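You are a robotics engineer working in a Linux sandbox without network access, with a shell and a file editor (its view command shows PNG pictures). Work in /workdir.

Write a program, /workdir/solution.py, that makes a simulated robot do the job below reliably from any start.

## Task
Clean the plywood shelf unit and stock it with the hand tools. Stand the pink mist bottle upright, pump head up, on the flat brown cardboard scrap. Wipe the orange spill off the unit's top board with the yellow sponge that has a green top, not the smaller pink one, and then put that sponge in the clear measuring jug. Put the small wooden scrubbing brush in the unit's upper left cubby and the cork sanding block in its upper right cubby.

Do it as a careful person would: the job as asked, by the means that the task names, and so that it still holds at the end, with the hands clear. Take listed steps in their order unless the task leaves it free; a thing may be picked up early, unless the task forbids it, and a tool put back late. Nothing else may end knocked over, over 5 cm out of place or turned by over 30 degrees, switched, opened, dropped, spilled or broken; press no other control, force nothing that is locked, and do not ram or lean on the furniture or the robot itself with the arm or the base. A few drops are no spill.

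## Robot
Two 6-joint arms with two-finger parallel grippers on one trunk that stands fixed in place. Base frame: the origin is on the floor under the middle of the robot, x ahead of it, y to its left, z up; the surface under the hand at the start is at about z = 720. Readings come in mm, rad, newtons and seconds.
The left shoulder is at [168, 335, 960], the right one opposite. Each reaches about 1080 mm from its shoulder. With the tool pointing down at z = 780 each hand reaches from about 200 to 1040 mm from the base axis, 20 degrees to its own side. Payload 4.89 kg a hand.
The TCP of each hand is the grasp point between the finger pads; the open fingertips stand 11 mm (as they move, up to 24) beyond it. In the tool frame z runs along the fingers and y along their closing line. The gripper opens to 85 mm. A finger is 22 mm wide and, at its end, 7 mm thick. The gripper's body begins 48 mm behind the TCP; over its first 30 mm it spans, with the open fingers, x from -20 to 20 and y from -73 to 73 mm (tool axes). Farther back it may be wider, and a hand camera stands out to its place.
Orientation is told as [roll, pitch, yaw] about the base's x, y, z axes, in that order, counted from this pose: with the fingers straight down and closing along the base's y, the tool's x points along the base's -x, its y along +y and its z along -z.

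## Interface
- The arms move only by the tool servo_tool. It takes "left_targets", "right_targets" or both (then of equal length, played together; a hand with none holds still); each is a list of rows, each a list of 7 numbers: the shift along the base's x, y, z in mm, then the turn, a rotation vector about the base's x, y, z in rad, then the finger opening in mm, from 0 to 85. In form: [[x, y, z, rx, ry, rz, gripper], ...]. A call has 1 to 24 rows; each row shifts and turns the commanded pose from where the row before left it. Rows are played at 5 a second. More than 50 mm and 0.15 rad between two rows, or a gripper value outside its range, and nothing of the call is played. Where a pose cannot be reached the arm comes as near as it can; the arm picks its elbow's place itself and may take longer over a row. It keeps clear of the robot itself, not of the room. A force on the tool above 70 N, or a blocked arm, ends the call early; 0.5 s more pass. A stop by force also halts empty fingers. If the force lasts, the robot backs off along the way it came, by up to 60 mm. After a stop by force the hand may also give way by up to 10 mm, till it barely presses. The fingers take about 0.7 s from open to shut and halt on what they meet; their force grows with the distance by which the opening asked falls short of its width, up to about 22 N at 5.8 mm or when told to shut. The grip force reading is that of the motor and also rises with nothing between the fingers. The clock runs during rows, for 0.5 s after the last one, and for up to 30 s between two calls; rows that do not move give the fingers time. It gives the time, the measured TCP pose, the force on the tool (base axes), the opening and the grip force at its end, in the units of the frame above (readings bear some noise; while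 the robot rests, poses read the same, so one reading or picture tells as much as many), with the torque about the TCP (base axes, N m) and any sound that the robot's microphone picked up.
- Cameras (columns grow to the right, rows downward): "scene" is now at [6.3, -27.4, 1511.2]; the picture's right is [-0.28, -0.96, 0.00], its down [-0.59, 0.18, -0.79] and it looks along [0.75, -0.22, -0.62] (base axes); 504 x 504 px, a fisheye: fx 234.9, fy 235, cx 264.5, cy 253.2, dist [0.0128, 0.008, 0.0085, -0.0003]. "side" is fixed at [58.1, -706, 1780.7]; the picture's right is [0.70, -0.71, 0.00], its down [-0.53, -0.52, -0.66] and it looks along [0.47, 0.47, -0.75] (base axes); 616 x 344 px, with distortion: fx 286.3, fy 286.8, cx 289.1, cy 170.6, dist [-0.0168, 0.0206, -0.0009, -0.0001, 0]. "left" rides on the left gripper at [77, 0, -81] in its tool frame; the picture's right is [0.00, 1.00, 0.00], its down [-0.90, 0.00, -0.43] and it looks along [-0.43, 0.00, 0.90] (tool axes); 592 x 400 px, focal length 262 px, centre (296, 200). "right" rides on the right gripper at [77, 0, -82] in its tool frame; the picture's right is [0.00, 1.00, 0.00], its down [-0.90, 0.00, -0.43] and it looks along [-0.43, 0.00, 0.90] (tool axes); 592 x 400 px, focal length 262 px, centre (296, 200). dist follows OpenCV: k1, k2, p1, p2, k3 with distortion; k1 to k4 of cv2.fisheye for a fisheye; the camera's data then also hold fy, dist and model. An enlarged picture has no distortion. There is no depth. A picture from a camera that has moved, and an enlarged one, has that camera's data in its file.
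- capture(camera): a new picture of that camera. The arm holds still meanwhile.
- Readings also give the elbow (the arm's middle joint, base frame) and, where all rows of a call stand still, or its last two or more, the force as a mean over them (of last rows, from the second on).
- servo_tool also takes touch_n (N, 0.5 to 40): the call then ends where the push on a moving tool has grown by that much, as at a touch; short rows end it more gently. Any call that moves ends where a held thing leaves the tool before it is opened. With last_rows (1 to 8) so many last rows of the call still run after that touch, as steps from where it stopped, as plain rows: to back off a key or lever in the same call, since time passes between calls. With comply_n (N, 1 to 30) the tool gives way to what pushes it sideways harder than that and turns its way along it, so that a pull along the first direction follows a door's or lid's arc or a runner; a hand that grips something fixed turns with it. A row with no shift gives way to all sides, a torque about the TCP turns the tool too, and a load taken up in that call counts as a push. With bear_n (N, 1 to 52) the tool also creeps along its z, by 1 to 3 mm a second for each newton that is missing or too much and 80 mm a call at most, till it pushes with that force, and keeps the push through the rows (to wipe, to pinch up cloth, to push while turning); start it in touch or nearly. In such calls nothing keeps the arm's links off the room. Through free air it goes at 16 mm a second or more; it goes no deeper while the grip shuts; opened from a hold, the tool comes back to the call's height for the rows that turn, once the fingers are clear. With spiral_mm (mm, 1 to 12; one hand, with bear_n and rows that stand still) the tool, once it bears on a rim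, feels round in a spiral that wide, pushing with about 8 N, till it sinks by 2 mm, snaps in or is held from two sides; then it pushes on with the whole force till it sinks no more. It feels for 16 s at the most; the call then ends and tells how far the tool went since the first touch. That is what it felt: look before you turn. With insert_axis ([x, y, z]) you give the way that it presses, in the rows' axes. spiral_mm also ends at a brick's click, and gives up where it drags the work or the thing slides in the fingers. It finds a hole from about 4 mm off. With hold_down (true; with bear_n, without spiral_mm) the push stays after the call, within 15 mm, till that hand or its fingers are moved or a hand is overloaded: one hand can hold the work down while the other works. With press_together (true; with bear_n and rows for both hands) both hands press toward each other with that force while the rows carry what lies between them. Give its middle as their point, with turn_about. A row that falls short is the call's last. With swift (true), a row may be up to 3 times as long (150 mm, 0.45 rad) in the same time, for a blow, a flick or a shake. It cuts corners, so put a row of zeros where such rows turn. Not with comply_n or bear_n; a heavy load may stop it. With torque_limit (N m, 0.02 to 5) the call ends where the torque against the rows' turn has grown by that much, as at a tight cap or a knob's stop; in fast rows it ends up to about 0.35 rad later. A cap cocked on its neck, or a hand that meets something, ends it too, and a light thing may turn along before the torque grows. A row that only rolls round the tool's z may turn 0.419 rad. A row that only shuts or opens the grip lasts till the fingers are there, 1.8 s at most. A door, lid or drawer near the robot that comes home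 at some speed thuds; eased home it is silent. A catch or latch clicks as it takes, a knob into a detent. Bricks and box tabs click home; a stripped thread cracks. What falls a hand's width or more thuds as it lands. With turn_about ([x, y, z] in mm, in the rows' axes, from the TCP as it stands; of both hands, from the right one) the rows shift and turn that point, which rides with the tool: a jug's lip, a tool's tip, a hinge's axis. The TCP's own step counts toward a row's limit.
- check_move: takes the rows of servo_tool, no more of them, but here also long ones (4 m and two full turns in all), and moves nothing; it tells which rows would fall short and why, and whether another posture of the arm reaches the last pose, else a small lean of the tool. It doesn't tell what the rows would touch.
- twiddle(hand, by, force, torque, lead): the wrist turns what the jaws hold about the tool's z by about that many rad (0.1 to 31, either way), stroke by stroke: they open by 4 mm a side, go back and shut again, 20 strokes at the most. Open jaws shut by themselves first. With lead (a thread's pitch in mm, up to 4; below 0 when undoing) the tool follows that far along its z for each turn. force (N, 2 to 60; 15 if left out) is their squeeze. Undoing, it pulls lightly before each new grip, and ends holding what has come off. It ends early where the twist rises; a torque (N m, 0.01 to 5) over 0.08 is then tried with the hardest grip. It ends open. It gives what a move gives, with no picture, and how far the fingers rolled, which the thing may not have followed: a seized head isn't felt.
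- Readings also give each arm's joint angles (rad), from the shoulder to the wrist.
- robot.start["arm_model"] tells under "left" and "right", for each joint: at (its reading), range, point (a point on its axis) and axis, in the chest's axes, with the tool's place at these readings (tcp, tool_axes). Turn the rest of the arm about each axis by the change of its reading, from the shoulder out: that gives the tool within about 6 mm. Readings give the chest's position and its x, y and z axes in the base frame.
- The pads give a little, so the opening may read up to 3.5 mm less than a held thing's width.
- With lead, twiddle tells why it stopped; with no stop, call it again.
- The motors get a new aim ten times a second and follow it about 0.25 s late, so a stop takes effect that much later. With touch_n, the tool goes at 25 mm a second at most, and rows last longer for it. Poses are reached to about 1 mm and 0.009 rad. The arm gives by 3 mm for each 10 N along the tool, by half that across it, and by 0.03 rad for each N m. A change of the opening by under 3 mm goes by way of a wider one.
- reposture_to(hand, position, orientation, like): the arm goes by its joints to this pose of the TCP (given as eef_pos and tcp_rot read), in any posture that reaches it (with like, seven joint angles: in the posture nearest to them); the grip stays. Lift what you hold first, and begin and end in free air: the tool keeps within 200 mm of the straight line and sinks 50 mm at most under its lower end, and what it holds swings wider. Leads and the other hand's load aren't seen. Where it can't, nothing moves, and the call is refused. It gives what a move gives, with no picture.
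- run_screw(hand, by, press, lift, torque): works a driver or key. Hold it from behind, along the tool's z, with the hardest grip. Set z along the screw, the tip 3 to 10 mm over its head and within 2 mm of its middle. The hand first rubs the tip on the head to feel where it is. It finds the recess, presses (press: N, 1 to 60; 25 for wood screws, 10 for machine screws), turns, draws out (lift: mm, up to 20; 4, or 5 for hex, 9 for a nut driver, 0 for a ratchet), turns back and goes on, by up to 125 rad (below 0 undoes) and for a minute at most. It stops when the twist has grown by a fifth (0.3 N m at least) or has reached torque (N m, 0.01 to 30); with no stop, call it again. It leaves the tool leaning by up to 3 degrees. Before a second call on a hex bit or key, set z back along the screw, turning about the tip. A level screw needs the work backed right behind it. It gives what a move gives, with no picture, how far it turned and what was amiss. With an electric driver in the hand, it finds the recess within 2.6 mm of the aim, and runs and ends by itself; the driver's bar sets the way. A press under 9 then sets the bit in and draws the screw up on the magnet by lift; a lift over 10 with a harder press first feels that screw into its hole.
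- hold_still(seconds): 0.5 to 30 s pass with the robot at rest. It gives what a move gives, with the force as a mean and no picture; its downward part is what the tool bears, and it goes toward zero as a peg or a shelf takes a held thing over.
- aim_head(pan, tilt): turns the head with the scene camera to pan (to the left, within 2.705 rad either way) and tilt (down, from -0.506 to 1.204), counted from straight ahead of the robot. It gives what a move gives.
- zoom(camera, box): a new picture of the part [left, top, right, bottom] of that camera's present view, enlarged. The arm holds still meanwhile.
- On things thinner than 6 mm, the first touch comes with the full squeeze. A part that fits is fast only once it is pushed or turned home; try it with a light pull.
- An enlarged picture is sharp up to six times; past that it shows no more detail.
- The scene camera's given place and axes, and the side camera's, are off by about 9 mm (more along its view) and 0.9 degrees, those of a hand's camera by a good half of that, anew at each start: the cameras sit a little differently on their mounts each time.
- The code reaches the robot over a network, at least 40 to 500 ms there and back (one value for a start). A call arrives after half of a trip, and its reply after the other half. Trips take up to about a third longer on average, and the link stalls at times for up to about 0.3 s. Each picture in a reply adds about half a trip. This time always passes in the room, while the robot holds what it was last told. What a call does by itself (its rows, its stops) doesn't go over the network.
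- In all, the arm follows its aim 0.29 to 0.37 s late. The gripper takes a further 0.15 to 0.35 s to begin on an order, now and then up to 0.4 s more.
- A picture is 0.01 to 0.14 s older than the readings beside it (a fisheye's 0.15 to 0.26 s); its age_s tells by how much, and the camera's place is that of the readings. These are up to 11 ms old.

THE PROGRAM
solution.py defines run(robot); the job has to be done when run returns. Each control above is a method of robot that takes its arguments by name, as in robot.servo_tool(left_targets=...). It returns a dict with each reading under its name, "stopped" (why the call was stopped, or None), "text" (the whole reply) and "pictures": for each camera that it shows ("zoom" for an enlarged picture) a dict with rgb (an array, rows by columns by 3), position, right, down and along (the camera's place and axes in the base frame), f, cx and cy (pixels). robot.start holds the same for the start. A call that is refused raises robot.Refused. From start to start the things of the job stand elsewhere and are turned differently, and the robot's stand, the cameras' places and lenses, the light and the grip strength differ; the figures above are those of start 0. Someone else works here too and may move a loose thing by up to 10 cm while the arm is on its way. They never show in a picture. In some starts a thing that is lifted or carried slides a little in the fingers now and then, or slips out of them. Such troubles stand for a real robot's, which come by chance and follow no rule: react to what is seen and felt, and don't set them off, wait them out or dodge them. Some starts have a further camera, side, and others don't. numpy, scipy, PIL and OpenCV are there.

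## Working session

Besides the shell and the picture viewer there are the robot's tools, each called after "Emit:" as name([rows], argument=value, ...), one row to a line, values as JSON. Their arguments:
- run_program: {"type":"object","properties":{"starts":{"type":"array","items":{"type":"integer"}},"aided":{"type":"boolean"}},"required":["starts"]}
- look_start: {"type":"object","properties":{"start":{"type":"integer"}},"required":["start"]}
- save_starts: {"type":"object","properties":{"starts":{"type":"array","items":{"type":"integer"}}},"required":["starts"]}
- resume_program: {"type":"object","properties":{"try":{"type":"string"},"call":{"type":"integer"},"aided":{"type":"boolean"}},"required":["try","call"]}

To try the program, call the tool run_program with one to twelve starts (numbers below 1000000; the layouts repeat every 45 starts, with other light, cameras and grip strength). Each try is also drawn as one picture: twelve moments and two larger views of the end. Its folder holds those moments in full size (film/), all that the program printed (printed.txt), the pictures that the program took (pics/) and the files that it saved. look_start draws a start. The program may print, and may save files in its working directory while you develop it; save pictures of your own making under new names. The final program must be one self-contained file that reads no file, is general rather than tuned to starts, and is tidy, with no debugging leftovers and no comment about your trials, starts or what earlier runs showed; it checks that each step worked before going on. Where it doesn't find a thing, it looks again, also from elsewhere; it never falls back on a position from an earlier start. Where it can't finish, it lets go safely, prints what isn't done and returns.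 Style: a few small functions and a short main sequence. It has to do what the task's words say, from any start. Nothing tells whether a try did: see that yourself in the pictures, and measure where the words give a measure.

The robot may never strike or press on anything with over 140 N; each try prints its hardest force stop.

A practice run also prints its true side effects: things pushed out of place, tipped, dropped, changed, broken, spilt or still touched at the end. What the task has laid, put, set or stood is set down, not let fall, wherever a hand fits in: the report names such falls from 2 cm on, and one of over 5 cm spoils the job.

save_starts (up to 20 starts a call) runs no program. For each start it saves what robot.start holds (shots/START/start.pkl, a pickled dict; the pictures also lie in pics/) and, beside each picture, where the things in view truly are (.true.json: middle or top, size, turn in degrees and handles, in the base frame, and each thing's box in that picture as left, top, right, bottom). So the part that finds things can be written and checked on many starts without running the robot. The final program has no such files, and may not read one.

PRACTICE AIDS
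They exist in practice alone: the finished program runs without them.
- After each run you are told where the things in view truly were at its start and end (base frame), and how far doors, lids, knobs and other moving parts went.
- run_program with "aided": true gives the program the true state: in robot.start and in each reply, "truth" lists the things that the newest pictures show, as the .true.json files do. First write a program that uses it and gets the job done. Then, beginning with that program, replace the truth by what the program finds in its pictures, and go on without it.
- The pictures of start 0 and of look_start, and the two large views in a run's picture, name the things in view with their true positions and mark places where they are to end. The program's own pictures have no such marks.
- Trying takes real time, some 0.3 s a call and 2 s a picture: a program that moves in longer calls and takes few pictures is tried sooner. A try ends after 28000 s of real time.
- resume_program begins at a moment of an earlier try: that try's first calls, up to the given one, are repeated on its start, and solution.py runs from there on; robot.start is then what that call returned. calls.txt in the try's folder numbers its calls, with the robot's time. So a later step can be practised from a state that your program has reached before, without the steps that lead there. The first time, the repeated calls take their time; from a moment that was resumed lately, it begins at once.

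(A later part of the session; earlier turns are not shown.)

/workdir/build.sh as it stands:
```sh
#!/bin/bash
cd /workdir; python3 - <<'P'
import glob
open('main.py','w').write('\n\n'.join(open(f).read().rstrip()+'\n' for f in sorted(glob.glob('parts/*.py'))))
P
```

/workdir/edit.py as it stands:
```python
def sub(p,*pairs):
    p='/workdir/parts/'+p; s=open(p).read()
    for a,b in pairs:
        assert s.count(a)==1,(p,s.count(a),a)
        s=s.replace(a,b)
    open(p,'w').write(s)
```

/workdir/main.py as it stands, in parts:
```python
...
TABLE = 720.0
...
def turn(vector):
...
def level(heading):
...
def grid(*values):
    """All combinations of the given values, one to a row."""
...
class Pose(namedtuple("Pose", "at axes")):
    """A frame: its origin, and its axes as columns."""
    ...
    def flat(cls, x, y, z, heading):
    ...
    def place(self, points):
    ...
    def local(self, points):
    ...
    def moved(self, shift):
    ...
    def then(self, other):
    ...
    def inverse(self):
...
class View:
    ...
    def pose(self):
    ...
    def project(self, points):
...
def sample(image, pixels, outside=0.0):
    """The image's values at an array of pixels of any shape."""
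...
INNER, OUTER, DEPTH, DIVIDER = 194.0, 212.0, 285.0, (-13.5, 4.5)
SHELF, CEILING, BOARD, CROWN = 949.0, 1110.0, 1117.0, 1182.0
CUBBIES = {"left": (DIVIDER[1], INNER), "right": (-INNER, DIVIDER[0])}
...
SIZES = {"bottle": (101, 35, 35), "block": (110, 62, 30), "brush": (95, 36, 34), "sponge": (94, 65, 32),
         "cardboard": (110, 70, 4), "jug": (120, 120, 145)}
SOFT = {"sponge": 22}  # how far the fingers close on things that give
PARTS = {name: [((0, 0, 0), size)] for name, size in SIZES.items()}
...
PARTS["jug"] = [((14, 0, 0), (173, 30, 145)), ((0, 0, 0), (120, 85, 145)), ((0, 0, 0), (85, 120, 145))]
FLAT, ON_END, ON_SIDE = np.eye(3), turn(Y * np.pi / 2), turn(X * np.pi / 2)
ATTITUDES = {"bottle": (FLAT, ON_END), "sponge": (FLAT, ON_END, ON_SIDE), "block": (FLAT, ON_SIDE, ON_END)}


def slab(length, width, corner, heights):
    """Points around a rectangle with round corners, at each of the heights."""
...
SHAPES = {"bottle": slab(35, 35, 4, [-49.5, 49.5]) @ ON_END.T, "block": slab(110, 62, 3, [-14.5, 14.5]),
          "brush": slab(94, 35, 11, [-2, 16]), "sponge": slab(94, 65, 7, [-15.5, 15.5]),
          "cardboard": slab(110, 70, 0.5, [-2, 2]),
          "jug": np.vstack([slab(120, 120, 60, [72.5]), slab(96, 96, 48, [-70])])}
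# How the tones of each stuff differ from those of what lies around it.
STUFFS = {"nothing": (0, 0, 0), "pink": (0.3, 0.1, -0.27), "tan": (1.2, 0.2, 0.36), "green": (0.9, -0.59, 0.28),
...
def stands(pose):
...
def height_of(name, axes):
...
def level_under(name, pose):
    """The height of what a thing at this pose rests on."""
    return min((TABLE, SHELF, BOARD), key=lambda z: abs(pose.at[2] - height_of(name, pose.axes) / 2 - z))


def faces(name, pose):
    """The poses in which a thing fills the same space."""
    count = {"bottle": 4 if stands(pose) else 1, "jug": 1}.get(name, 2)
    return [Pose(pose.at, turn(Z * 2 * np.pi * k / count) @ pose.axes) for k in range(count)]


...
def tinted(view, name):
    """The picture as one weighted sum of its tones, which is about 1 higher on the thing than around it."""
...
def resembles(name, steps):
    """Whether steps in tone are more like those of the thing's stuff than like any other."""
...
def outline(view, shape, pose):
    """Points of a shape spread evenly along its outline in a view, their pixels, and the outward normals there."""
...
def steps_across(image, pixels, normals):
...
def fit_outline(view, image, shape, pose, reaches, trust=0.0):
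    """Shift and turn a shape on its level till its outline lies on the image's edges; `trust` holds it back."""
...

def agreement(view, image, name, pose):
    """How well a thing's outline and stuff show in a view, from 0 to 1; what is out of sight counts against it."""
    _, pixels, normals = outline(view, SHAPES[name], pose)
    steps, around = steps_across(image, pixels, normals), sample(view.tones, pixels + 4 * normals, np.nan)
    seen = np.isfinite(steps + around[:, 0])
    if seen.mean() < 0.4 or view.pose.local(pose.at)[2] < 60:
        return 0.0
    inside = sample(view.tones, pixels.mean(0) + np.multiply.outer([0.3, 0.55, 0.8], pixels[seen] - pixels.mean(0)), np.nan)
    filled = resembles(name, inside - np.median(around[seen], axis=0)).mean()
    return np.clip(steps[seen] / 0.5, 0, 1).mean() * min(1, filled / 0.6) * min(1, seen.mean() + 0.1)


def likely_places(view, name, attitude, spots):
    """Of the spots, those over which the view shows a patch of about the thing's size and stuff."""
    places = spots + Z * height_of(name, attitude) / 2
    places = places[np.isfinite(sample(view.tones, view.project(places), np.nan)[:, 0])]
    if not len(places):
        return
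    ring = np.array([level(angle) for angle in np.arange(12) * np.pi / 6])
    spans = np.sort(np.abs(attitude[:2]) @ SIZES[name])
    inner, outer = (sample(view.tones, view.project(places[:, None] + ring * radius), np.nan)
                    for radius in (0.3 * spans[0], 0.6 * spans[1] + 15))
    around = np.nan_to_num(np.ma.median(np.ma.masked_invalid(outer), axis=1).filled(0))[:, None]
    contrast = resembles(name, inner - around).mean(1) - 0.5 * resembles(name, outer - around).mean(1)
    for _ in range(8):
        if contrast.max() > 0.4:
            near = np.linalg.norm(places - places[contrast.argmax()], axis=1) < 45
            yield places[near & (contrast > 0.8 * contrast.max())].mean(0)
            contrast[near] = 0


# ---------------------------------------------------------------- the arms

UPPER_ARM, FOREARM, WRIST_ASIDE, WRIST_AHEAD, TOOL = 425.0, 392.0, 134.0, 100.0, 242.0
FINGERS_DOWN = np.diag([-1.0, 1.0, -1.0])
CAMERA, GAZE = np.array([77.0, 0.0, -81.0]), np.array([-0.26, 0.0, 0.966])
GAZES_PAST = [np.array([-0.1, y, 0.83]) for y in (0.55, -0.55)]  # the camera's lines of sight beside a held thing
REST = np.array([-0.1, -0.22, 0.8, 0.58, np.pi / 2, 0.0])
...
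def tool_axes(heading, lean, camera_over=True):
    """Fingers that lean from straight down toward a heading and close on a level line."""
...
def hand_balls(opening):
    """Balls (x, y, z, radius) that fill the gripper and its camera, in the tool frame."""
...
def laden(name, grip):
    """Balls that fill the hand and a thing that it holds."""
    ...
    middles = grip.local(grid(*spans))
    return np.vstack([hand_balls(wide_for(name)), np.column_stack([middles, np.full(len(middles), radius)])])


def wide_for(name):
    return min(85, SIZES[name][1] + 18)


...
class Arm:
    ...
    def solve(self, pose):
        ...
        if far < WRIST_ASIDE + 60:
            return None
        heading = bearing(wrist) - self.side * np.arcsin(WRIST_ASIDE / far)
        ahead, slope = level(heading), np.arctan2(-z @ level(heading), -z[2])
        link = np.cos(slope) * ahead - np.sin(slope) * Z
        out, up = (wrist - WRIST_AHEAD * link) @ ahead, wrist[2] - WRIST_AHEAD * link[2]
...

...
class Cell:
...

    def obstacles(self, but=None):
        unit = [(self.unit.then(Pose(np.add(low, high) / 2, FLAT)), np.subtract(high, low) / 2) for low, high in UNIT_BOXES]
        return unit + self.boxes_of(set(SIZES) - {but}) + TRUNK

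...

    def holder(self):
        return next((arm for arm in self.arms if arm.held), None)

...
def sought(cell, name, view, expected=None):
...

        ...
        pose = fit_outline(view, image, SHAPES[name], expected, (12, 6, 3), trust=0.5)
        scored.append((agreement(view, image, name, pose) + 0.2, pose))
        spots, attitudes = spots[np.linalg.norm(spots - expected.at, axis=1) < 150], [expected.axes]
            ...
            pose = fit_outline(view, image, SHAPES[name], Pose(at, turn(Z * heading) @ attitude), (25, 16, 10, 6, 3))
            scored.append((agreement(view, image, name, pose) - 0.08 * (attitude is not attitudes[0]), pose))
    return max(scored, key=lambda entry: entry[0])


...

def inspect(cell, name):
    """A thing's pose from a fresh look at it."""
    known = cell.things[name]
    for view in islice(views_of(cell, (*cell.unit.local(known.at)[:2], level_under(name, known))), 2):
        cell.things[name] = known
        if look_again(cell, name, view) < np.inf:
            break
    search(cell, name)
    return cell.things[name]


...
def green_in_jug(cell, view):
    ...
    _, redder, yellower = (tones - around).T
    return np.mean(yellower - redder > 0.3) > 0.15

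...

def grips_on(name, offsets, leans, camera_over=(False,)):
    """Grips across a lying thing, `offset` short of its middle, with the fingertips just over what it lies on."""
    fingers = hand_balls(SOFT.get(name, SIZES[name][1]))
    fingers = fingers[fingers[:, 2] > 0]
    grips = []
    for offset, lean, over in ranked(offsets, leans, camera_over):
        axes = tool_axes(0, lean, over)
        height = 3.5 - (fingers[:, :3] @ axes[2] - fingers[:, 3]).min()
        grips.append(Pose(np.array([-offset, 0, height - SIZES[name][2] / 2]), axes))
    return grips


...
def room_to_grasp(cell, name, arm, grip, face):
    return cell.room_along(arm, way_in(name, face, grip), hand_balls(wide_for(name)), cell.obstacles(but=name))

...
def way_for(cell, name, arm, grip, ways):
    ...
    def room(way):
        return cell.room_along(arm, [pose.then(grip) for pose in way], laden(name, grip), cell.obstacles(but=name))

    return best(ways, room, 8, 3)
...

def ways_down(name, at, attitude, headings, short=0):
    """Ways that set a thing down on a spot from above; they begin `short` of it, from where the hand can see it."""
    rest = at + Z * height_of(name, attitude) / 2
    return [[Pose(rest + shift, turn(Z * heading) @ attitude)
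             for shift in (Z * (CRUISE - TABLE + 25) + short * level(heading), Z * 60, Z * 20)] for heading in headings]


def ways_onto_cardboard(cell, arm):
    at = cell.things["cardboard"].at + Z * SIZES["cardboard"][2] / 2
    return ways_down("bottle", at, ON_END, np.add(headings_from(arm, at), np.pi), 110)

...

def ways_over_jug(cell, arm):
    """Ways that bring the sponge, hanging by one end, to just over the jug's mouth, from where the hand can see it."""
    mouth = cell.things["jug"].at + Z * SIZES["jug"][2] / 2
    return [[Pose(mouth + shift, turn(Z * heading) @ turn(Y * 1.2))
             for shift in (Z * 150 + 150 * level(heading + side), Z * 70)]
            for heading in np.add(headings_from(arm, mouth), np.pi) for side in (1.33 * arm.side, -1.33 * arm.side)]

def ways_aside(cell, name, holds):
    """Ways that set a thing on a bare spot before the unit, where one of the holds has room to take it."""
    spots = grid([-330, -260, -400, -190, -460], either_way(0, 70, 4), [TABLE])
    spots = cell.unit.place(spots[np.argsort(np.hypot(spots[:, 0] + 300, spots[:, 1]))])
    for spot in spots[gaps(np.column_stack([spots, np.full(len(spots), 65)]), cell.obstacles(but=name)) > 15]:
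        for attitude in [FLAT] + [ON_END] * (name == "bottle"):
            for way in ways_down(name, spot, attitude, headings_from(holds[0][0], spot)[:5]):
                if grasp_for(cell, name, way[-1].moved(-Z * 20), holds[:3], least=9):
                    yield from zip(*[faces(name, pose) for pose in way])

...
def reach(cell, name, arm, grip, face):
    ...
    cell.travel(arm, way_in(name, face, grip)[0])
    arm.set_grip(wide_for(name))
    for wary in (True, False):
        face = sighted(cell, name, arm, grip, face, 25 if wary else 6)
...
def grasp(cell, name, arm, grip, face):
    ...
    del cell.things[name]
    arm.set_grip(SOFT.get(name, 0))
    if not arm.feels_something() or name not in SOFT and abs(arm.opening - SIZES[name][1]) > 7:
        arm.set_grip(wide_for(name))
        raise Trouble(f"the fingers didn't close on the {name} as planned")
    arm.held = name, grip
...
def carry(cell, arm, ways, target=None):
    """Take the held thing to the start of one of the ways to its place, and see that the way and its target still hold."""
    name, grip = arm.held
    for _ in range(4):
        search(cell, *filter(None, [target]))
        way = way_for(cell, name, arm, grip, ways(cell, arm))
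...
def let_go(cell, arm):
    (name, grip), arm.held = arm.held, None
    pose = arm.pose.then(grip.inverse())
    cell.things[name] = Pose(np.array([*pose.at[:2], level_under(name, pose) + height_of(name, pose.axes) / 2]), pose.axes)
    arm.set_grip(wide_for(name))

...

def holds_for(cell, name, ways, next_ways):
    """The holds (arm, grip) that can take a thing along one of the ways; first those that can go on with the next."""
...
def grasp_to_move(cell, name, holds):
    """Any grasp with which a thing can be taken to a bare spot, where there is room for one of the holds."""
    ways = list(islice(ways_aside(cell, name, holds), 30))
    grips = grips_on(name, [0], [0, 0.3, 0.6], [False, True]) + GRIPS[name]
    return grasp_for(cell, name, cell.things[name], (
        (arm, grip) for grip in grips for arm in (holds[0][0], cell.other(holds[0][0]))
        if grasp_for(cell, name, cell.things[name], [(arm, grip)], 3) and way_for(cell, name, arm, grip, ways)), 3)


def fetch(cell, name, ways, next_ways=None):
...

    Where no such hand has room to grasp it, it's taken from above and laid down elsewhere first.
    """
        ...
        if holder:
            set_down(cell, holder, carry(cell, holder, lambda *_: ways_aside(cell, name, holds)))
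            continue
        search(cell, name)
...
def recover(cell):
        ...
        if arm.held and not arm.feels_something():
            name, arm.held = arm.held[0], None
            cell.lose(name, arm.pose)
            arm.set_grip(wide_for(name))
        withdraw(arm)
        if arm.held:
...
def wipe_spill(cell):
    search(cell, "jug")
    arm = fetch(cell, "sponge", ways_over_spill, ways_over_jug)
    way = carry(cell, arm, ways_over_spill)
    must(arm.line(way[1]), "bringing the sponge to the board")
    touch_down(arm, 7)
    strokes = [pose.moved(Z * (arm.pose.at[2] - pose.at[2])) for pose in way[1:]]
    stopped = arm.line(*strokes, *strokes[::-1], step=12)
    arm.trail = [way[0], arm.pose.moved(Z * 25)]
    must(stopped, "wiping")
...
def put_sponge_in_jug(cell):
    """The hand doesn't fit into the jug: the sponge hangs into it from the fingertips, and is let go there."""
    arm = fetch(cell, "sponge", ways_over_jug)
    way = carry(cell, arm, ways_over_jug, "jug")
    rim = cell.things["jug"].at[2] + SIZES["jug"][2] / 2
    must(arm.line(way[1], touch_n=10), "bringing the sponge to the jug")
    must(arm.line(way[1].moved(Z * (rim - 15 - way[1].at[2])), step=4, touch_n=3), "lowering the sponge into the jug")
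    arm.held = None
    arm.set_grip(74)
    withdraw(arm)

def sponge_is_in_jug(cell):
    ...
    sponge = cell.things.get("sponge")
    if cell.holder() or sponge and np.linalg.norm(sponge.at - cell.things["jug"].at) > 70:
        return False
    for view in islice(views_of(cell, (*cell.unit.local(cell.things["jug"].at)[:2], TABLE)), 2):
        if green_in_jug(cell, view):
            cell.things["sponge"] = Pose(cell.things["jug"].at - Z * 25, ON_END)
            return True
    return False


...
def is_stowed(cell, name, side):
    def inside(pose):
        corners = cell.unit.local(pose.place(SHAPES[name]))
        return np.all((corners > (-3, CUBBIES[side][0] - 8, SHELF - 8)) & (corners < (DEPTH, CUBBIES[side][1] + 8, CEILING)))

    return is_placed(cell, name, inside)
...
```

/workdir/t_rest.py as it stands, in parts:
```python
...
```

```bash
cd /workdir && cp -r parts /tmp/parts_ctx4 && cp main.py /tmp/main_ctx4.py && python - <<'E'
from edit import sub
sub('30_things.py',
('SOFT = {"sponge": 22}  # how far the fingers close on things that give','SOFT = {"sponge": 0.34}  # to what share of their width the fingers squeeze things that give'),
('''FLAT, ON_END, ON_SIDE = np.eye(3), turn(Y * np.pi / 2), turn(X * np.pi / 2)
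ATTITUDES = {"bottle": (FLAT, ON_END), "sponge": (FLAT, ON_END, ON_SIDE), "block": (FLAT, ON_SIDE, ON_END)}
''','''FLAT, ON_SIDE, _, _ = ROLLS = [turn(X * k * np.pi / 2) for k in range(4)]
ON_END, LEANING = turn(Y * np.pi / 2), turn(Y * 0.92)
ATTITUDES = {"bottle": (FLAT, ON_END), "brush": (FLAT, ON_SIDE),
             "sponge": (FLAT, ON_END, ON_SIDE), "block": (FLAT, ON_SIDE, ON_END)}
HALF_TURNS = [FLAT] + [turn(axis * np.pi) for axis in (Z, X, Y)]
SYMMETRIES = {"bottle": ROLLS, "brush": HALF_TURNS[:2], "sponge": HALF_TURNS, "block": HALF_TURNS}
'''),
('''# How the tones of each stuff differ''','''BRISTLES = slab(78, 25, 4, [-16, -2])
# How the tones of each stuff differ'''),
('''    """The poses in which a thing fills the same space."""
    count = {"bottle": 4 if stands(pose) else 1, "jug": 1}.get(name, 2)
    return [Pose(pose.at, turn(Z * 2 * np.pi * k / count) @ pose.axes) for k in range(count)]
''','''    """The poses in which a thing looks the same."""
    return [Pose(pose.at, pose.axes @ axes) for axes in SYMMETRIES[name]]


def lies_flat(name, pose):
    return any(face.axes[2, 2] > 0.9 for face in faces(name, pose))
'''))
sub('35_finding.py',
('''def agreement(view, image, name, pose):
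    """How well a thing's outline and stuff show in a view, from 0 to 1; what is out of sight counts against it."""
    _, pixels, normals = outline(view, SHAPES[name], pose)
    steps, around = steps_across(image, pixels, normals), sample(view.tones, pixels + 4 * normals, np.nan)
    seen = np.isfinite(steps + around[:, 0])
    if seen.mean() < 0.4 or view.pose.local(pose.at)[2] < 60:
        return 0.0
    inside = sample(view.tones, pixels.mean(0) + np.multiply.outer([0.3, 0.55, 0.8], pixels[seen] - pixels.mean(0)), np.nan)
    filled = resembles(name, inside - np.median(around[seen], axis=0)).mean()
    return np.clip(steps[seen] / 0.5, 0, 1).mean() * min(1, filled / 0.6) * min(1, seen.mean() + 0.1)
''','''def agreement(view, image, name, pose):
    """How well a thing's outline shows in a view, and how well its stuff does, each from 0 to 1."""
    _, pixels, normals = outline(view, SHAPES[name], pose)
    steps, around = steps_across(image, pixels, normals), sample(view.tones, pixels + 4 * normals, np.nan)
    seen = np.isfinite(steps + around[:, 0])
    if seen.mean() < 0.4 or view.pose.local(pose.at)[2] < 60:
        return 0.0, 0.0
    inside = sample(view.tones, pixels.mean(0) + np.multiply.outer([0.3, 0.55, 0.8], pixels[seen] - pixels.mean(0)), np.nan)
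    filled = resembles(name, inside - np.median(around[seen], axis=0)).mean()
    return np.clip(steps[seen] / 0.5, 0, 1).mean() * min(1, seen.mean() + 0.1), min(1, filled / 0.6)


def covered(view, points):
    """The mask of the pixels within the points' outline."""
    corners = cv2.convexHull(np.round(view.project(points) * 8).astype(np.int32))
    return cv2.fillConvexPoly(np.zeros(view.grey.shape, np.uint8), corners, 1, shift=3) > 0


def rolled(view, pose):
    """The brush's pose, rolled so that its wooden back and its white bristles are where the view shows them."""
    near = covered(view, pose.place(slab(130, 80, 40, [-17, 17]))) & np.isfinite(view.tones[..., 0])
    pale, redder, yellower = (view.tones[near] - np.median(view.tones[near], axis=0)).T
    wood = np.clip((redder + yellower) / np.percentile(redder + yellower, 96) * 3.3 - 1.1, 0, 1)
    white = np.clip(pale / 0.5, 0, 1) * (1 - wood)

    def merit(pose):
        back, bristles = (covered(view, pose.place(shape))[near] for shape in (SHAPES["brush"], BRISTLES))
        back &= ~(bristles & (pose.local(view.pose.at)[2] < 0))
        bristles &= ~back
        shown = 0.4 if lies_flat("brush", pose) else white[bristles].sum() / (bristles.sum() + 0.2 * back.sum() + 1)
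        return wood[back].sum() / np.maximum(wood, back).sum() + 0.3 * shown

    image = tinted(view, "brush")
    return max([pose] + [fit_outline(view, image, SHAPES["brush"], Pose(pose.at, pose.axes @ roll), (20, 12, 6, 3))
                         for roll in ROLLS[1:]], key=merit)
'''))
sub('40_arm.py',
('hand_balls(wide_for(name)), np.column_stack','hand_balls(wide_for(name, grip)), np.column_stack'),
('''def wide_for(name):
    return min(85, SIZES[name][1] + 18)
''','''def width_in(name, grip):
    return round(np.abs(grip.axes[:, 1]) @ SIZES[name])


def wide_for(name, grip):
    return min(85, width_in(name, grip) + 18)
'''))
sub('50_cell.py',
('''    def obstacles(self, but=None):''','''    def obstacles(self, but=()):'''),
('set(SIZES) - {but}','set(SIZES) - set(but)'),
('''    def holder(self):''','''    def in_jug(self, pose):
        return "jug" in self.things and np.linalg.norm(pose.at - self.things["jug"].at) < 60

    def holder(self):'''))
sub('60_seeing.py',
('scored.append((agreement(view, image, name, pose) + 0.2, pose))','scored.append((agreement(view, image, name, pose)[0] + 0.2, pose))'),
('scored.append((agreement(view, image, name, pose) - 0.08','scored.append((np.prod(agreement(view, image, name, pose)) - 0.08'),
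('''        return None
    return pose if expected and apart''','''        return None
    if name == "brush":
        return rolled(view, pose)
    return pose if expected and apart'''),
('''def inspect(cell, name):
    """A thing's pose from a fresh look at it."""
    known = cell.things[name]
    for view in islice(views_of(cell, (*cell.unit.local(known.at)[:2], level_under(name, known))), 2):
        cell.things[name] = known
        if look_again(cell, name, view) < np.inf:
            break
    search(cell, name)
''','''def views_showing(cell, name):
    """Fresh views of a thing, each from another side; its pose is noted from them."""
    known = cell.things[name]
    for view in islice(views_of(cell, (*cell.unit.local(known.at)[:2], level_under(name, known))), 3):
        cell.things.setdefault(name, known)
        if look_again(cell, name, view) < np.inf:
            yield view


def inspect(cell, name):
    """A thing's pose from a fresh look at it."""
    next(views_showing(cell, name), None)
    search(cell, name)
'''),
('''    return np.mean(yellower - redder > 0.3) > 0.15''','''    return np.mean(yellower - redder > 0.2) > 0.15'''))
sub('70_plans.py',
('''def grips_on(name, offsets, leans, camera_over=(False,)):
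    """Grips across a lying thing, `offset` short of its middle, with the fingertips just over what it lies on."""
    fingers = hand_balls(SOFT.get(name, SIZES[name][1]))
    fingers = fingers[fingers[:, 2] > 0]
    grips = []
    for offset, lean, over in ranked(offsets, leans, camera_over):
        axes = tool_axes(0, lean, over)
        height = 3.5 - (fingers[:, :3] @ axes[2] - fingers[:, 3]).min()
        grips.append(Pose(np.array([-offset, 0, height - SIZES[name][2] / 2]), axes))
    return grips
''','''def grips_on(name, offsets, leans, camera_over=(False,), rolls=(FLAT,)):
    """Grips across a lying thing, `offset` short of its middle, with the fingertips clear of what it lies on."""
    grips = []
    for offset, lean, over, roll in ranked(offsets, leans, camera_over, rolls):
        _, width, height = np.abs(roll) @ SIZES[name]
        balls, axes = hand_balls(round(width * SOFT.get(name, 1))), tool_axes(0, lean, over)
        below = (balls[:, 3] - balls[:, :3] @ axes[2])[balls[:, 2] > 0].max()
        grips.append(Pose(roll.T @ [-offset, 0, max(0, below + 3.5 - height / 2)], roll.T @ axes))
    return grips
'''),
('hand_balls(wide_for(name)), cell.obstacles(but=name))','hand_balls(wide_for(name, grip)), cell.obstacles(but=[name]))'),
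('''        return cell.room_along(arm, [pose.then(grip) for pose in way], laden(name, grip), cell.obstacles(but=name))
''','''        boxes = cell.obstacles(but=[name, "jug"] if cell.in_jug(way[-1]) else [name])
        return cell.room_along(arm, [pose.then(grip) for pose in way], laden(name, grip), boxes)
'''),
('''def ways_down(name, at, attitude, headings, short=0):
    """Ways that set a thing down on a spot from above; they begin `short` of it, from where the hand can see it."""
    rest = at + Z * height_of(name, attitude) / 2
    return [[Pose(rest + shift, turn(Z * heading) @ attitude)
             for shift in (Z * (CRUISE - TABLE + 25) + short * level(heading), Z * 60, Z * 20)] for heading in headings]
''','''def ways_down(name, at, attitude, headings, stages=((0, 175), (0, 60), (0, 20))):
    """Ways that set a thing down on a spot; each stage tells how far it's ahead of the spot, and over it."""
    rest = at + Z * height_of(name, attitude) / 2
    return [[Pose(rest + ahead * level(heading) + up * Z, turn(Z * heading) @ attitude) for ahead, up in stages]
            for heading in headings]
'''),
('''def ways_onto_cardboard(cell, arm):
''','''def ways_onto_cardboard(cell, arm):
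    """They begin to one side, from where the hand can see the cardboard."""
'''),
('np.add(headings_from(arm, at), np.pi), 110)','np.add(headings_from(arm, at), np.pi), ((110, 175), (0, 60), (0, 20)))'),
('''def ways_over_jug(cell, arm):
    """Ways that bring the sponge, hanging by one end, to just over the jug's mouth, from where the hand can see it."""''',
'''def ways_into_jug(cell, arm):
    """Ways that hang the sponge into the jug's mouth by one end, from where the hand can see the jug."""'''),
('level(heading + side), Z * 70)]','level(heading + side), Z * 70, Z * -36)]'),
('''def ways_aside(cell, name, holds):
    """Ways that set a thing on a bare spot before the unit, where one of the holds has room to take it."""
''','''def ways_aside(cell, name, grip, holds):
    """Ways that set a thing on a bare spot before the unit, where one of the holds has room to take it.

    A thing that isn't gripped from its top side is leant on its far end, so that it topples flat when let go.
    """
'''),
('''cell.obstacles(but=name)) > 15]:
        for attitude in [FLAT] + [ON_END] * (name == "bottle"):
            for way in ways_down(name, spot, attitude, headings_from(holds[0][0], spot)[:5]):
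                if grasp_for(cell, name, way[-1].moved(-Z * 20), holds[:3], least=9):
''','''cell.obstacles(but=[name])) > 15]:
        headings = headings_from(holds[0][0], spot)
        for attitude in [FLAT] + [ON_END] * (name == "bottle"):
            for heading in headings[:5] if grip.axes[2, 2] < -0.1 else headings:
                way, = ways_down(name, spot, attitude, [heading])
                if grasp_for(cell, name, way[-1].moved(-Z * 20), holds[:3], least=9):
                    if grip.axes[2, 2] > -0.1:
                        way, = ways_down(name, spot, LEANING, [heading], ((-70, 175), (-70, 30), (0, 20)))
'''))
sub('80_moves.py',
('''    arm.set_grip(wide_for(name))
    for wary''','''    arm.set_grip(wide_for(name, grip))
    for wary'''),
('''    arm.set_grip(SOFT.get(name, 0))
    if not arm.feels_something() or name not in SOFT and abs(arm.opening - SIZES[name][1]) > 7:
        arm.set_grip(wide_for(name))
''','''    arm.set_grip(round(SOFT.get(name, 0) * width_in(name, grip)))
    if not arm.feels_something() or name not in SOFT and abs(arm.opening - width_in(name, grip)) > 7:
        arm.set_grip(wide_for(name, grip))
'''),
('''pose.axes)
    arm.set_grip(wide_for(name))
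''','''pose.axes)
    if np.abs(pose.axes[2]).max() < 0.9:
        cell.lose(name, pose)
    arm.set_grip(wide_for(name, grip))
'''),
('''def holds_for(''','''def lay_aside(cell, arm, holds):
    set_down(cell, arm, carry(cell, arm, lambda *_: ways_aside(cell, *arm.held, holds)))


def holds_for('''),
('''    ways = list(islice(ways_aside(cell, name, holds), 30))
    grips = grips_on(name, [0], [0, 0.3, 0.6], [False, True]) + GRIPS[name]
    return grasp_for(cell, name, cell.things[name], (
        (arm, grip) for grip in grips for arm in (holds[0][0], cell.other(holds[0][0]))
        if grasp_for(cell, name, cell.things[name], [(arm, grip)], 3) and way_for(cell, name, arm, grip, ways)), 3)
''','''    pose = cell.things[name]
    if lies_flat(name, pose) or stands(pose):
        grips = grips_on(name, [0], [0, 0.3, 0.6], [False, True]) + GRIPS[name]
    else:
        grips = grips_on(name, [24], [0.87, 1.05], [False, True], ROLLS[1:])
    ways = list(islice(ways_aside(cell, name, grips[0], holds), 100))
    return grasp_for(cell, name, pose, (
        (arm, grip) for grip in grips for arm in (holds[0][0], cell.other(holds[0][0]))
        if grasp_for(cell, name, pose, [(arm, grip)], 3) and way_for(cell, name, arm, grip, ways)), 3)
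'''),
('''            set_down(cell, holder, carry(cell, holder, lambda *_: ways_aside(cell, name, holds)))
''','''            lay_aside(cell, holder, holds)
'''),
('''it's taken from above and laid down elsewhere first.''','''it's taken some other way and laid down elsewhere first.'''),
('''            name, arm.held = arm.held[0], None
            cell.lose(name, arm.pose)
            arm.set_grip(wide_for(name))
''','''            (name, grip), arm.held = arm.held, None
            cell.lose(name, arm.pose)
            arm.set_grip(wide_for(name, grip))
'''),
('''            name, grip = arm.held
            set_down(cell, arm, carry(cell, arm, lambda *_: ways_aside(cell, name, [(arm, grip)])))
''','''            lay_aside(cell, arm, [(arm, GRIPS[arm.held[0]][0])])
'''))
sub('90_job.py',
('ways_over_spill, ways_over_jug)','ways_over_spill, ways_into_jug)'),
('''    arm = fetch(cell, "sponge", ways_over_jug)
    way = carry(cell, arm, ways_over_jug, "jug")
    rim = cell.things["jug"].at[2] + SIZES["jug"][2] / 2
    must(arm.line(way[1], touch_n=10), "bringing the sponge to the jug")
    must(arm.line(way[1].moved(Z * (rim - 15 - way[1].at[2])), step=4, touch_n=3), "lowering the sponge into the jug")
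    arm.held = None
    arm.set_grip(74)
''','''    search(cell, "jug")
    arm = fetch(cell, "sponge", ways_into_jug)
    way = carry(cell, arm, ways_into_jug, "jug")
    must(arm.line(way[1], touch_n=10), "bringing the sponge to the jug")
    must(arm.line(way[2], step=4, touch_n=3), "lowering the sponge into the jug")
    arm.held, cell.things["sponge"] = None, Pose(cell.things["jug"].at - Z * 25, ON_END)
    arm.set_grip(74)
'''),
('''    if cell.holder() or sponge and np.linalg.norm(sponge.at - cell.things["jug"].at) > 70:
        return False
    for view in islice(views_of(cell, (*cell.unit.local(cell.things["jug"].at)[:2], TABLE)), 2):
        if green_in_jug(cell, view):
            cell.things["sponge"] = Pose(cell.things["jug"].at - Z * 25, ON_END)
            return True
    return False
''','''    if cell.holder() or sponge and not cell.in_jug(sponge):
        return False
    if any(green_in_jug(cell, view) for view in views_showing(cell, "jug")):
        cell.things["sponge"] = Pose(cell.things["jug"].at - Z * 25, ON_END)
        return True
    if sponge:
        cell.lose("sponge", sponge)
    return False
'''),
('''        corners = cell.unit.local(pose.place(SHAPES[name]))
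        return np.all((corners > (-3, CUBBIES[side][0] - 8, SHELF - 8)) & (corners < (DEPTH, CUBBIES[side][1] + 8, CEILING)))
''','''        corners, (right, left) = cell.unit.local(pose.place(SHAPES[name])), CUBBIES[side]
        return lies_flat(name, pose) and np.all((corners > (-3, right - 8, SHELF - 8)) & (corners < (DEPTH, left + 8, CEILING)))
'''))
E
./build.sh; grep -n "ways_over_jug\|wide_for(name)\|but=name" main.py
python - <<'E'
import sys; sys.path.insert(0,'/tmp')
import main, main_ctx4 as o, numpy as np
for n in main.GRIPS:
    for a,b in zip(main.GRIPS[n],o.GRIPS[n]): print(n,a.at.round(1),np.abs(a.at-b.at).max().round(2),np.abs(a.axes-b.axes).max().round(3), (main.turn(main.Y*1.2)@a.at).round(1))
E
cat t_feas.py data.py t_data.py
```

```text
902:    observe(cell, view, but=name)
bottle [-21.    0.    6.1] 0.0 0.0 [-1.9  0.  21.8]
bottle [-21.    0.    6.1] 0.0 0.0 [-1.9  0.  21.8]
bottle [-21.    0.    8.2] 0.0 0.0 [-0.   0.  22.5]
bottle [-21.    0.    8.2] 0.0 0.0 [-0.   0.  22.5]
brush [-24.    0.    8.6] 0.0 0.0 [-0.7  0.  25.5]
sponge [-22.    0.   10.5] 0.0 0.0 [ 1.8  0.  24.3]
sponge [-22.    0.    9.4] 0.0 0.0 [ 0.8  0.  23.9]
sponge [-22.    0.    7.4] 0.0 0.0 [-1.1  0.  23.2]
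block [-26.    0.    7.8] 0.0 0.0 [-2.2  0.  27.1]
from t_rest import *
NAMES={'bottle':'mist bottle','cardboard':'cardboard scrap','sponge':'sponge','jug':'measuring jug','brush':'small scrubbing brush','block':'sanding block'}
def true_pose(name,t):
    c=np.array(t['centre'],float)
    if name=='sponge':
        k=np.array(t['corners']); a,b=k[1]-k[0],k[2]-k[1]
        h=bearing(a if np.linalg.norm(a[:2])>np.linalg.norm(b[:2]) else b); return Pose.flat(*c,h)
    h=np.radians(t['yaw'])
    if name=='bottle': return Pose.flat(*c,h+np.pi/2)
    if name=='jug': return Pose.flat(*(c-15*level(h)),h)
    return Pose.flat(*c,h)
def true_cell(n):
    c=Cell(R(n)); T=truth(n); u=true_unit(T); c.unit=Pose.flat(u[0],u[1],0,u[2])
    c.things={k:true_pose(k,T[v]) for k,v in NAMES.items() if v in T}
    return c
if __name__=='__main__':
  for n in range(30):
    c=true_cell(n); out=[]
    for name,side in (('brush','left'),('block','right')):
        s=''
        for a in c.arms:
            gs=grips_on(name,[18],[.78]); 
            g=[c.room_along(a,way_in(name,c.things[name].then(x).moved(Z*12)),hand_balls(85),c.obstacles(but=[name]),40) for x in gs]
            H=SIZES[name][2]/2; v=np.mean(CUBBIES[side])
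            w=max(room_on(c,a,name,gs[0],[c.unit.then(Pose.flat(*(np.array([68,v,SHELF+H+up])-back*level(yaw)),yaw)) for back,up in ((170,30),(60,16),(0,8))]) for yaw in (0,.2,-.2,.4,-.4))
            s+=' %s g%4.0f,%4.0f p%4.0f'%(a.name[0],*g,w)
        out.append(s)
    s=''
    for a in c.arms:
        gs=grips_on('sponge',[22],[.9,.78],[True])[:2]+grips_on('sponge',[22],[.78])
        g=[c.room_along(a,way_in('sponge',c.things['sponge'].then(x).moved(Z*12)),hand_balls(85),c.obstacles(but=['sponge']),40) for x in gs]
        w=[max(room_on(c,a,'sponge',gs[k],[c.unit.then(Pose.flat(u,v,BOARD+30,yaw)) for u,v in ((30,-50),(30,50),(90,50),(90,-50))]) for yaw in either_way(0,.25,4)) for k in (0,2)]
        j=max(room_on(c,a,'sponge',gs[0],[Pose(c.things['jug'].at+Z*up,turn(Z*h)@turn(Y*1.2)) for up in (200,140)]) for h in either_way(0,.5,6))
        s+=' %s g%4.0f,%4.0f w%4.0f,%4.0f j%4.0f'%(a.name[0],max(g[:2]),max(g[2:]),*w,j)
    print('%2d'%n,' |'.join(out+[s]).replace('-inf','   x'))
from t_feas import *
def tpose(name,t):
    if name=='bottle' and t['tilt']<45: return Pose(np.array([*t['centre'][:2],t['foot_top_z'][0]+50.5]),turn(Z*np.radians(t['yaw']))@ON_END)
    p=true_pose(name,t); return p
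def records(pattern):
    for d in sorted(glob.glob(f'runs/{pattern}')):
        try: r=pickle.load(open(d+'/rec.pkl','rb'))
        except FileNotFoundError: continue
        for i,x in enumerate(r['rec']):
            if x.get('tag')=='head': continue
            if isinstance(x['truth'],list): x['truth']={t['name']:t for t in x['truth']}; x['asked']=[(k,None) for k in NAMES]
            x['id']='%s:%d'%(d[5:].replace('_start','/'),i); x['view']=View(x['pic'],r['mounts'][x['cam']]); x['unit']=Pose(*r['unit']); x['mounts']=r['mounts']
            yield x
def crop(x,pts,img=None,size=300,pad=14):
    px=x['view'].project(pts); c=(px.min(0)+px.max(0))/2; h=(px.max(0)-px.min(0)).max()/2+pad; k=size/2/h
    M=np.array([[k,0,size/2-k*c[0]],[0,k,size/2-k*c[1]]])
    a=cv2.warpAffine(x['pic']['rgb'] if img is None else img,M,(size,size),flags=cv2.INTER_CUBIC)
    return a,lambda p:p*k+M[:,2]
def poly(a,px,col=(0,255,0),closed=True): cv2.polylines(a,[np.round(np.clip(px,-3000,3000)*8).astype(np.int32)],closed,col,1,cv2.LINE_AA,3)
"""all recorded views with true poses, cached"""
from data import *
import os
class C: pass
ARMS=Cell(R(0)).arms
def hand_of(x):
    v=x['view']
    if 'arms' in x:
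        j,p,o=x['arms'][x['cam']=='right']; tool=Pose(*p); balls=hand_balls(int(round(o)))
        if x['held']: balls=np.vstack([balls,laden(x['held'][0],Pose(*x['held'][1]))[len(balls):]])
    else:
        ax=np.array([[0,1,0],[-.9,0,-.43],[-.43,0,.9]]).T; tool=v.given.then(Pose(CAMERA,ax).inverse()); balls=hand_balls(85)
    return tool,balls
def everything(patterns=('009_*','01[23678]_*')):
    out=[]
    for pat in patterns:
        for x in records(pat):
            if not x['asked']: continue
            x.setdefault('held',None)
            tool,balls=hand_of(x); x['view'].hide(placed(tool,balls)); x['tool']=tool
            if 'arms' in x:
                for a,(j,_,_) in zip(ARMS,x['arms']): x['view'].hide(np.vstack([a.frames(j)[1][:12],a.foot]))
            T=x.get('alltruth') or x['truth']; x['poses']={}
            for k,n in NAMES.items():
                t=T.get(n)
                if t and not (x['held'] and x['held'][0]==k):
                    if k!='bottle' and t.get('tilt',0)>20: continue
                    if k=='sponge' and t['centre'][2]>745: continue
                    if k=='bottle' and 10<t['tilt']<80: continue
                    x['poses'][k]=tpose(k,t)
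            c=C(); c.unit=x['unit']; c.things={}; x['cell']=c
            x['survey']=x['asked'][0][1] is None
            out.append(x)
    return out
def err(name,p,q):
    if name=='jug': return np.linalg.norm(p.at-q.at)
    if name=='bottle' and stands(p)!=stands(q): return 99
    return min(apart(q,f) for f in faces(name,p))
```

```bash
cd /workdir && python - <<'E'
from edit import sub
sub('70_plans.py',
('''def ways_down(name, at, attitude, headings, stages=((0, 175), (0, 60), (0, 20))):
    """Ways that set a thing down on a spot; each stage tells how far it's ahead of the spot, and over it."""
    rest = at + Z * height_of(name, attitude) / 2
    return [[Pose(rest + ahead * level(heading) + up * Z, turn(Z * heading) @ attitude) for ahead, up in stages]
            for heading in headings]
''','''def way_down(name, at, attitude, heading, stages):
    """A way that sets a thing down on a spot; each stage tells how far it's ahead of the spot, and over it."""
    rest = at + Z * height_of(name, attitude) / 2
    return [Pose(rest + ahead * level(heading) + up * Z, turn(Z * heading) @ attitude) for ahead, up in stages]
'''),
('''    return ways_down("bottle", at, ON_END, np.add(headings_from(arm, at), np.pi), ((110, 175), (0, 60), (0, 20)))''',
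'''    return [way_down("bottle", at, ON_END, heading + np.pi, ((110, 175), (0, 60), (0, 20)))
            for heading in headings_from(arm, at)]'''),
('Z * -36)]','Z * -39)]'),
('''        headings = headings_from(holds[0][0], spot)
        for attitude in [FLAT] + [ON_END] * (name == "bottle"):
            for heading in headings[:5] if grip.axes[2, 2] < -0.1 else headings:
                way, = ways_down(name, spot, attitude, [heading])
                if grasp_for(cell, name, way[-1].moved(-Z * 20), holds[:3], least=9):
                    if grip.axes[2, 2] > -0.1:
                        way, = ways_down(name, spot, LEANING, [heading], ((-70, 175), (-70, 30), (0, 20)))
                    yield from zip(*[faces(name, pose) for pose in way])
''','''        headings = headings_from(holds[0][0], spot)[:None if askew else 5]
        for attitude, heading in product([FLAT] + [ON_END] * (name == "bottle"), headings):
            way = way_down(name, spot, attitude, heading, ((0, 175), (0, 60), (0, 20)))
            if grasp_for(cell, name, way[-1].moved(-Z * 20), holds[:3], least=9):
                way = way_down(name, spot, LEANING, heading, ((-70, 175), (-70, 30), (0, 20))) if askew else way
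                yield from zip(*[faces(name, pose) for pose in way])
'''),
('''    spots = grid([-330, -260''','''    askew = grip.axes[2, 2] > -0.1
    spots = grid([-330, -260'''))
E
./build.sh
cat > fake.py <<'E'
"""kinematic stand-in for the robot, for checking plans offline.  fake.py [tip] starts..."""
from t_feas import *
import main, traceback, sys
class Fake:
    class Refused(Exception): pass
    def check_move(s,**k): return {'text':''}
def setup(n):
    c=true_cell(n); c.spill=np.array([[46,-26],[100,30.]]); log=[]
    c.look=lambda cam:None
    def lose(name,pose): c.things[name]=Pose.flat(*(pose.at[:2]-30*level(pose.heading)[:2]),TABLE+SIZES[name][2]/2,pose.heading); log.append('toppled')
    c.lose=lose
    for a in c.arms:
        a.robot=Fake(); a.joints=REST.copy(); a.pose=a.frames(REST)[0]
        def play(poses,a=a,**o):
            if o.get('touch_n') in (4,7):
                poses=poses[:13]
            for p in poses:
                j=a.solve(p)
                if j is not None: a.joints=j
            a.pose=poses[-1]; a.opening=a.gw if a.grip<30 else a.grip
            return 'touch' if o.get('touch_n') in (4,7) else None
        a.play=play; a.gw=30
    main.look_again=lambda *a:0; main.locate=None; main.inspect=lambda *a:0; main.observe=lambda *a,**k:0
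    main.Arm.feels_something=lambda a:True
    g0=main.__dict__.setdefault('_g0',main.grasp)
    def g(cell,name,arm,grip,face): arm.gw=width_in(name,grip); w=face.then(grip); log.append('%s:%s%.0f%s'%(name[:3],arm.name[0],np.degrees(np.arccos(-w.axes[2,2])),'o' if w.axes[2,0]>0 else '')); return g0(cell,name,arm,grip,face)
    s0=main.__dict__.setdefault('_s0',main.set_down)
    def sd(cell,arm,way):
        if way[-1].at[2]>940: log.append('up%.0f'%(way[-1].then(arm.held[1].inverse()).at[2]-SHELF-SIZES[arm.held[0]][2]/2))
        return s0(cell,arm,way)
    main.set_down=sd
    main.grasp=g
    return c,log
def tried(c,log,f):
    try: f(c)
    except (Trouble,StopIteration) as e:
        log.append('!!'+str(e))
        for a in c.arms: a.held=None; a.joints=REST.copy(); a.pose=a.frames(REST)[0]; a.trail=[]
JOBS={'bottle':main.stand_bottle,'wipe':main.wipe_spill,'sponge':main.put_sponge_in_jug,'brush':lambda c:main.stow(c,'brush','left'),'block':lambda c:main.stow(c,'block','right')}
def offline(n):
    c,log=setup(n); t=time.time()
    for f in JOBS.values(): tried(c,log,f)
    print(n,'%.0fs'%(time.time()-t),*log,flush=True)
def tipped(n):
    rng=np.random.default_rng(n); out=[]
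    for name,att in (('brush',ROLLS[1]),('brush',ROLLS[2]),('block',ROLLS[1]),('sponge',ROLLS[1]),('sponge',ON_END),('block',ON_END)):
        c,log=setup(n); p=c.things[name]; t=time.time()
        while True:
            q=Pose(np.array([*(p.at[:2]+rng.normal(0,30,2)),TABLE+height_of(name,att)/2]),turn(Z*(p.heading+rng.normal(0,.5)+np.pi*rng.integers(2)))@att)
            if gaps(np.column_stack([q.place(SHAPES[name]),np.zeros(48)]),c.obstacles(but=[name])).min()>0: break
        c.things[name]=q
        tried(c,log,JOBS[name]); out.append(' '.join(log)+' %.0fs'%(time.time()-t))
    print(n,' | '.join(out),flush=True)
if __name__=='__main__':
    a=sys.argv[1:]; f=offline
    if a[:1]==['tip']: f=tipped; a=a[1:]
    for n in (map(int,a) if a else range(30)): f(n)
E
(OMP_NUM_THREADS=1 timeout 560 python -W ignore fake.py > /tmp/f1.txt 2>&1 &) ; OMP_NUM_THREADS=1 timeout 560 python -W ignore fake.py tip 0 1 2 3 4 5 6 7 8 9 10 11 > /tmp/f2.txt 2>&1; cat /tmp/f2.txt; sleep 5; cat /tmp/f1.txt
```

```text
0 !!no arm can bring the brush to its place 1s | !!no arm can bring the brush to its place 1s | blo:r50o toppled blo:r49 up12 3s | spo:r50 toppled spo:r49o 2s | spo:r41 0s | blo:r41o up12 1s
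1 !!no arm can bring the brush to its place 1s | !!no arm can bring the brush to its place 1s | blo:r50o toppled blo:l49 up12 5s | spo:l50o toppled spo:r49o 2s | spo:r41 1s | blo:r41o up12 1s
2 !!no arm can bring the brush to its place 1s | !!no arm can bring the brush to its place 1s | blo:r50o toppled blo:r49 up12 3s | spo:r50 toppled spo:r49o 3s | spo:r41 0s | blo:r41o up12 1s
3 !!no arm can bring the brush to its place 1s | !!no arm can bring the brush to its place 0s | !!no hand has room to take the block 1s | spo:r50 toppled spo:r49o 3s | !!no hand has room to take the sponge 1s | blo:r41o up12 1s
4 !!no arm can bring the brush to its place 0s | !!no arm can bring the brush to its place 0s | blo:r50 toppled blo:r0 blo:r49 up12 3s | spo:r50 toppled spo:r49o 3s | spo:r73o spo:r49o 2s | blo:r41o up12 1s
5 !!no arm can bring the brush to its place 1s | !!no arm can bring the brush to its place 0s | blo:l50 toppled blo:l49 up12 2s | spo:l50 toppled spo:l49o 2s | spo:l27 0s | blo:l41o up12 1s
6 !!no arm can bring the brush to its place 1s | !!no arm can bring the brush to its place 1s | blo:l50o toppled blo:l49 up12 3s | spo:r50 toppled spo:r0 spo:l49o 3s | spo:r41 0s | blo:r41o up12 1s
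7 !!no arm can bring the brush to its place 1s | !!no arm can bring the brush to its place 1s | blo:l50 toppled blo:l49 up12 2s | spo:l50 toppled spo:l49o 2s | spo:l41 0s | blo:l41o up12 1s
8 !!no arm can bring the brush to its place 1s | !!no arm can bring the brush to its place 1s | blo:r50o toppled blo:r0 blo:l49 up12 6s | !!no hand has room to take the sponge 2s | spo:r41 0s | blo:r41o up12 1s
9 !!no arm can bring the brush to its place 1s | !!no arm can bring the brush to its place 1s | blo:l50 toppled blo:l49 up12 3s | spo:r50 toppled spo:r49o 2s | spo:r41 0s | blo:l41o up12 1s
10 !!no arm can bring the brush to its place 1s | !!no arm can bring the brush to its place 1s | blo:r50 toppled blo:l49 up12 3s | spo:r50o toppled spo:r49o 2s | spo:r41 0s | blo:r41o up12 1s
11 !!no arm can bring the brush to its place 1s | !!no arm can bring the brush to its place 1s | blo:l50o toppled blo:l49 up12 3s | spo:r50 toppled spo:r0 spo:l49o 5s | spo:l41 1s | blo:l41o up12 2s
0 8s bot:l69 bot:l60 spo:r49o bru:l0 bru:r50 up12 blo:r49 up12
1 9s bot:l69 bot:l60 spo:r0 spo:r54o bru:l50 up12 blo:r49 up12
2 5s bot:l69 bot:l60 spo:r54o bru:r50 up12 blo:r49 up12
3 9s bot:r69 bot:r60 spo:r54o bru:r50 up12 blo:r49 up12
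4 4s bot:r69 bot:r60 spo:r49o bru:r50 up12 blo:r49 up12
5 3s bot:l69 bot:l60 spo:l49o bru:l50 up12 blo:l49 up12
6 7s bot:l69 bot:l60 spo:l0 spo:r49o bru:l50 up12 blo:r0 blo:l49 up12
7 8s bot:l69 bot:l60 spo:l49o bru:l0 bru:l50 up12 blo:l0 blo:l49 up12
8 6s bot:l69 bot:l60 spo:r49o bru:l50 up12 blo:r49 up12
9 7s bot:l69 bot:l60 spo:r54o bru:l50 up12 blo:r0 blo:l49 up12
10 8s bot:l69 bot:l60 spo:r0 spo:l54o spo:r49o bru:l50 up12 blo:r49 up12
11 7s bot:l69 bot:l60 spo:l17 spo:l49o bru:l0 bru:l50 up12 blo:l49 up12
12 6s bot:l69 bot:l60 spo:r49o bru:l0 bru:r50 up12 blo:l49 up12
13 3s bot:l69 bot:l60 spo:l49o bru:l50 up12 blo:l49 up12
14 5s bot:l69 bot:l60 spo:l49o bru:l50 up12 blo:r49 up12
15 9s bot:l69 bot:l60 spo:l0 spo:l49o bru:l0 bru:l50 up12 blo:l49 up12
```

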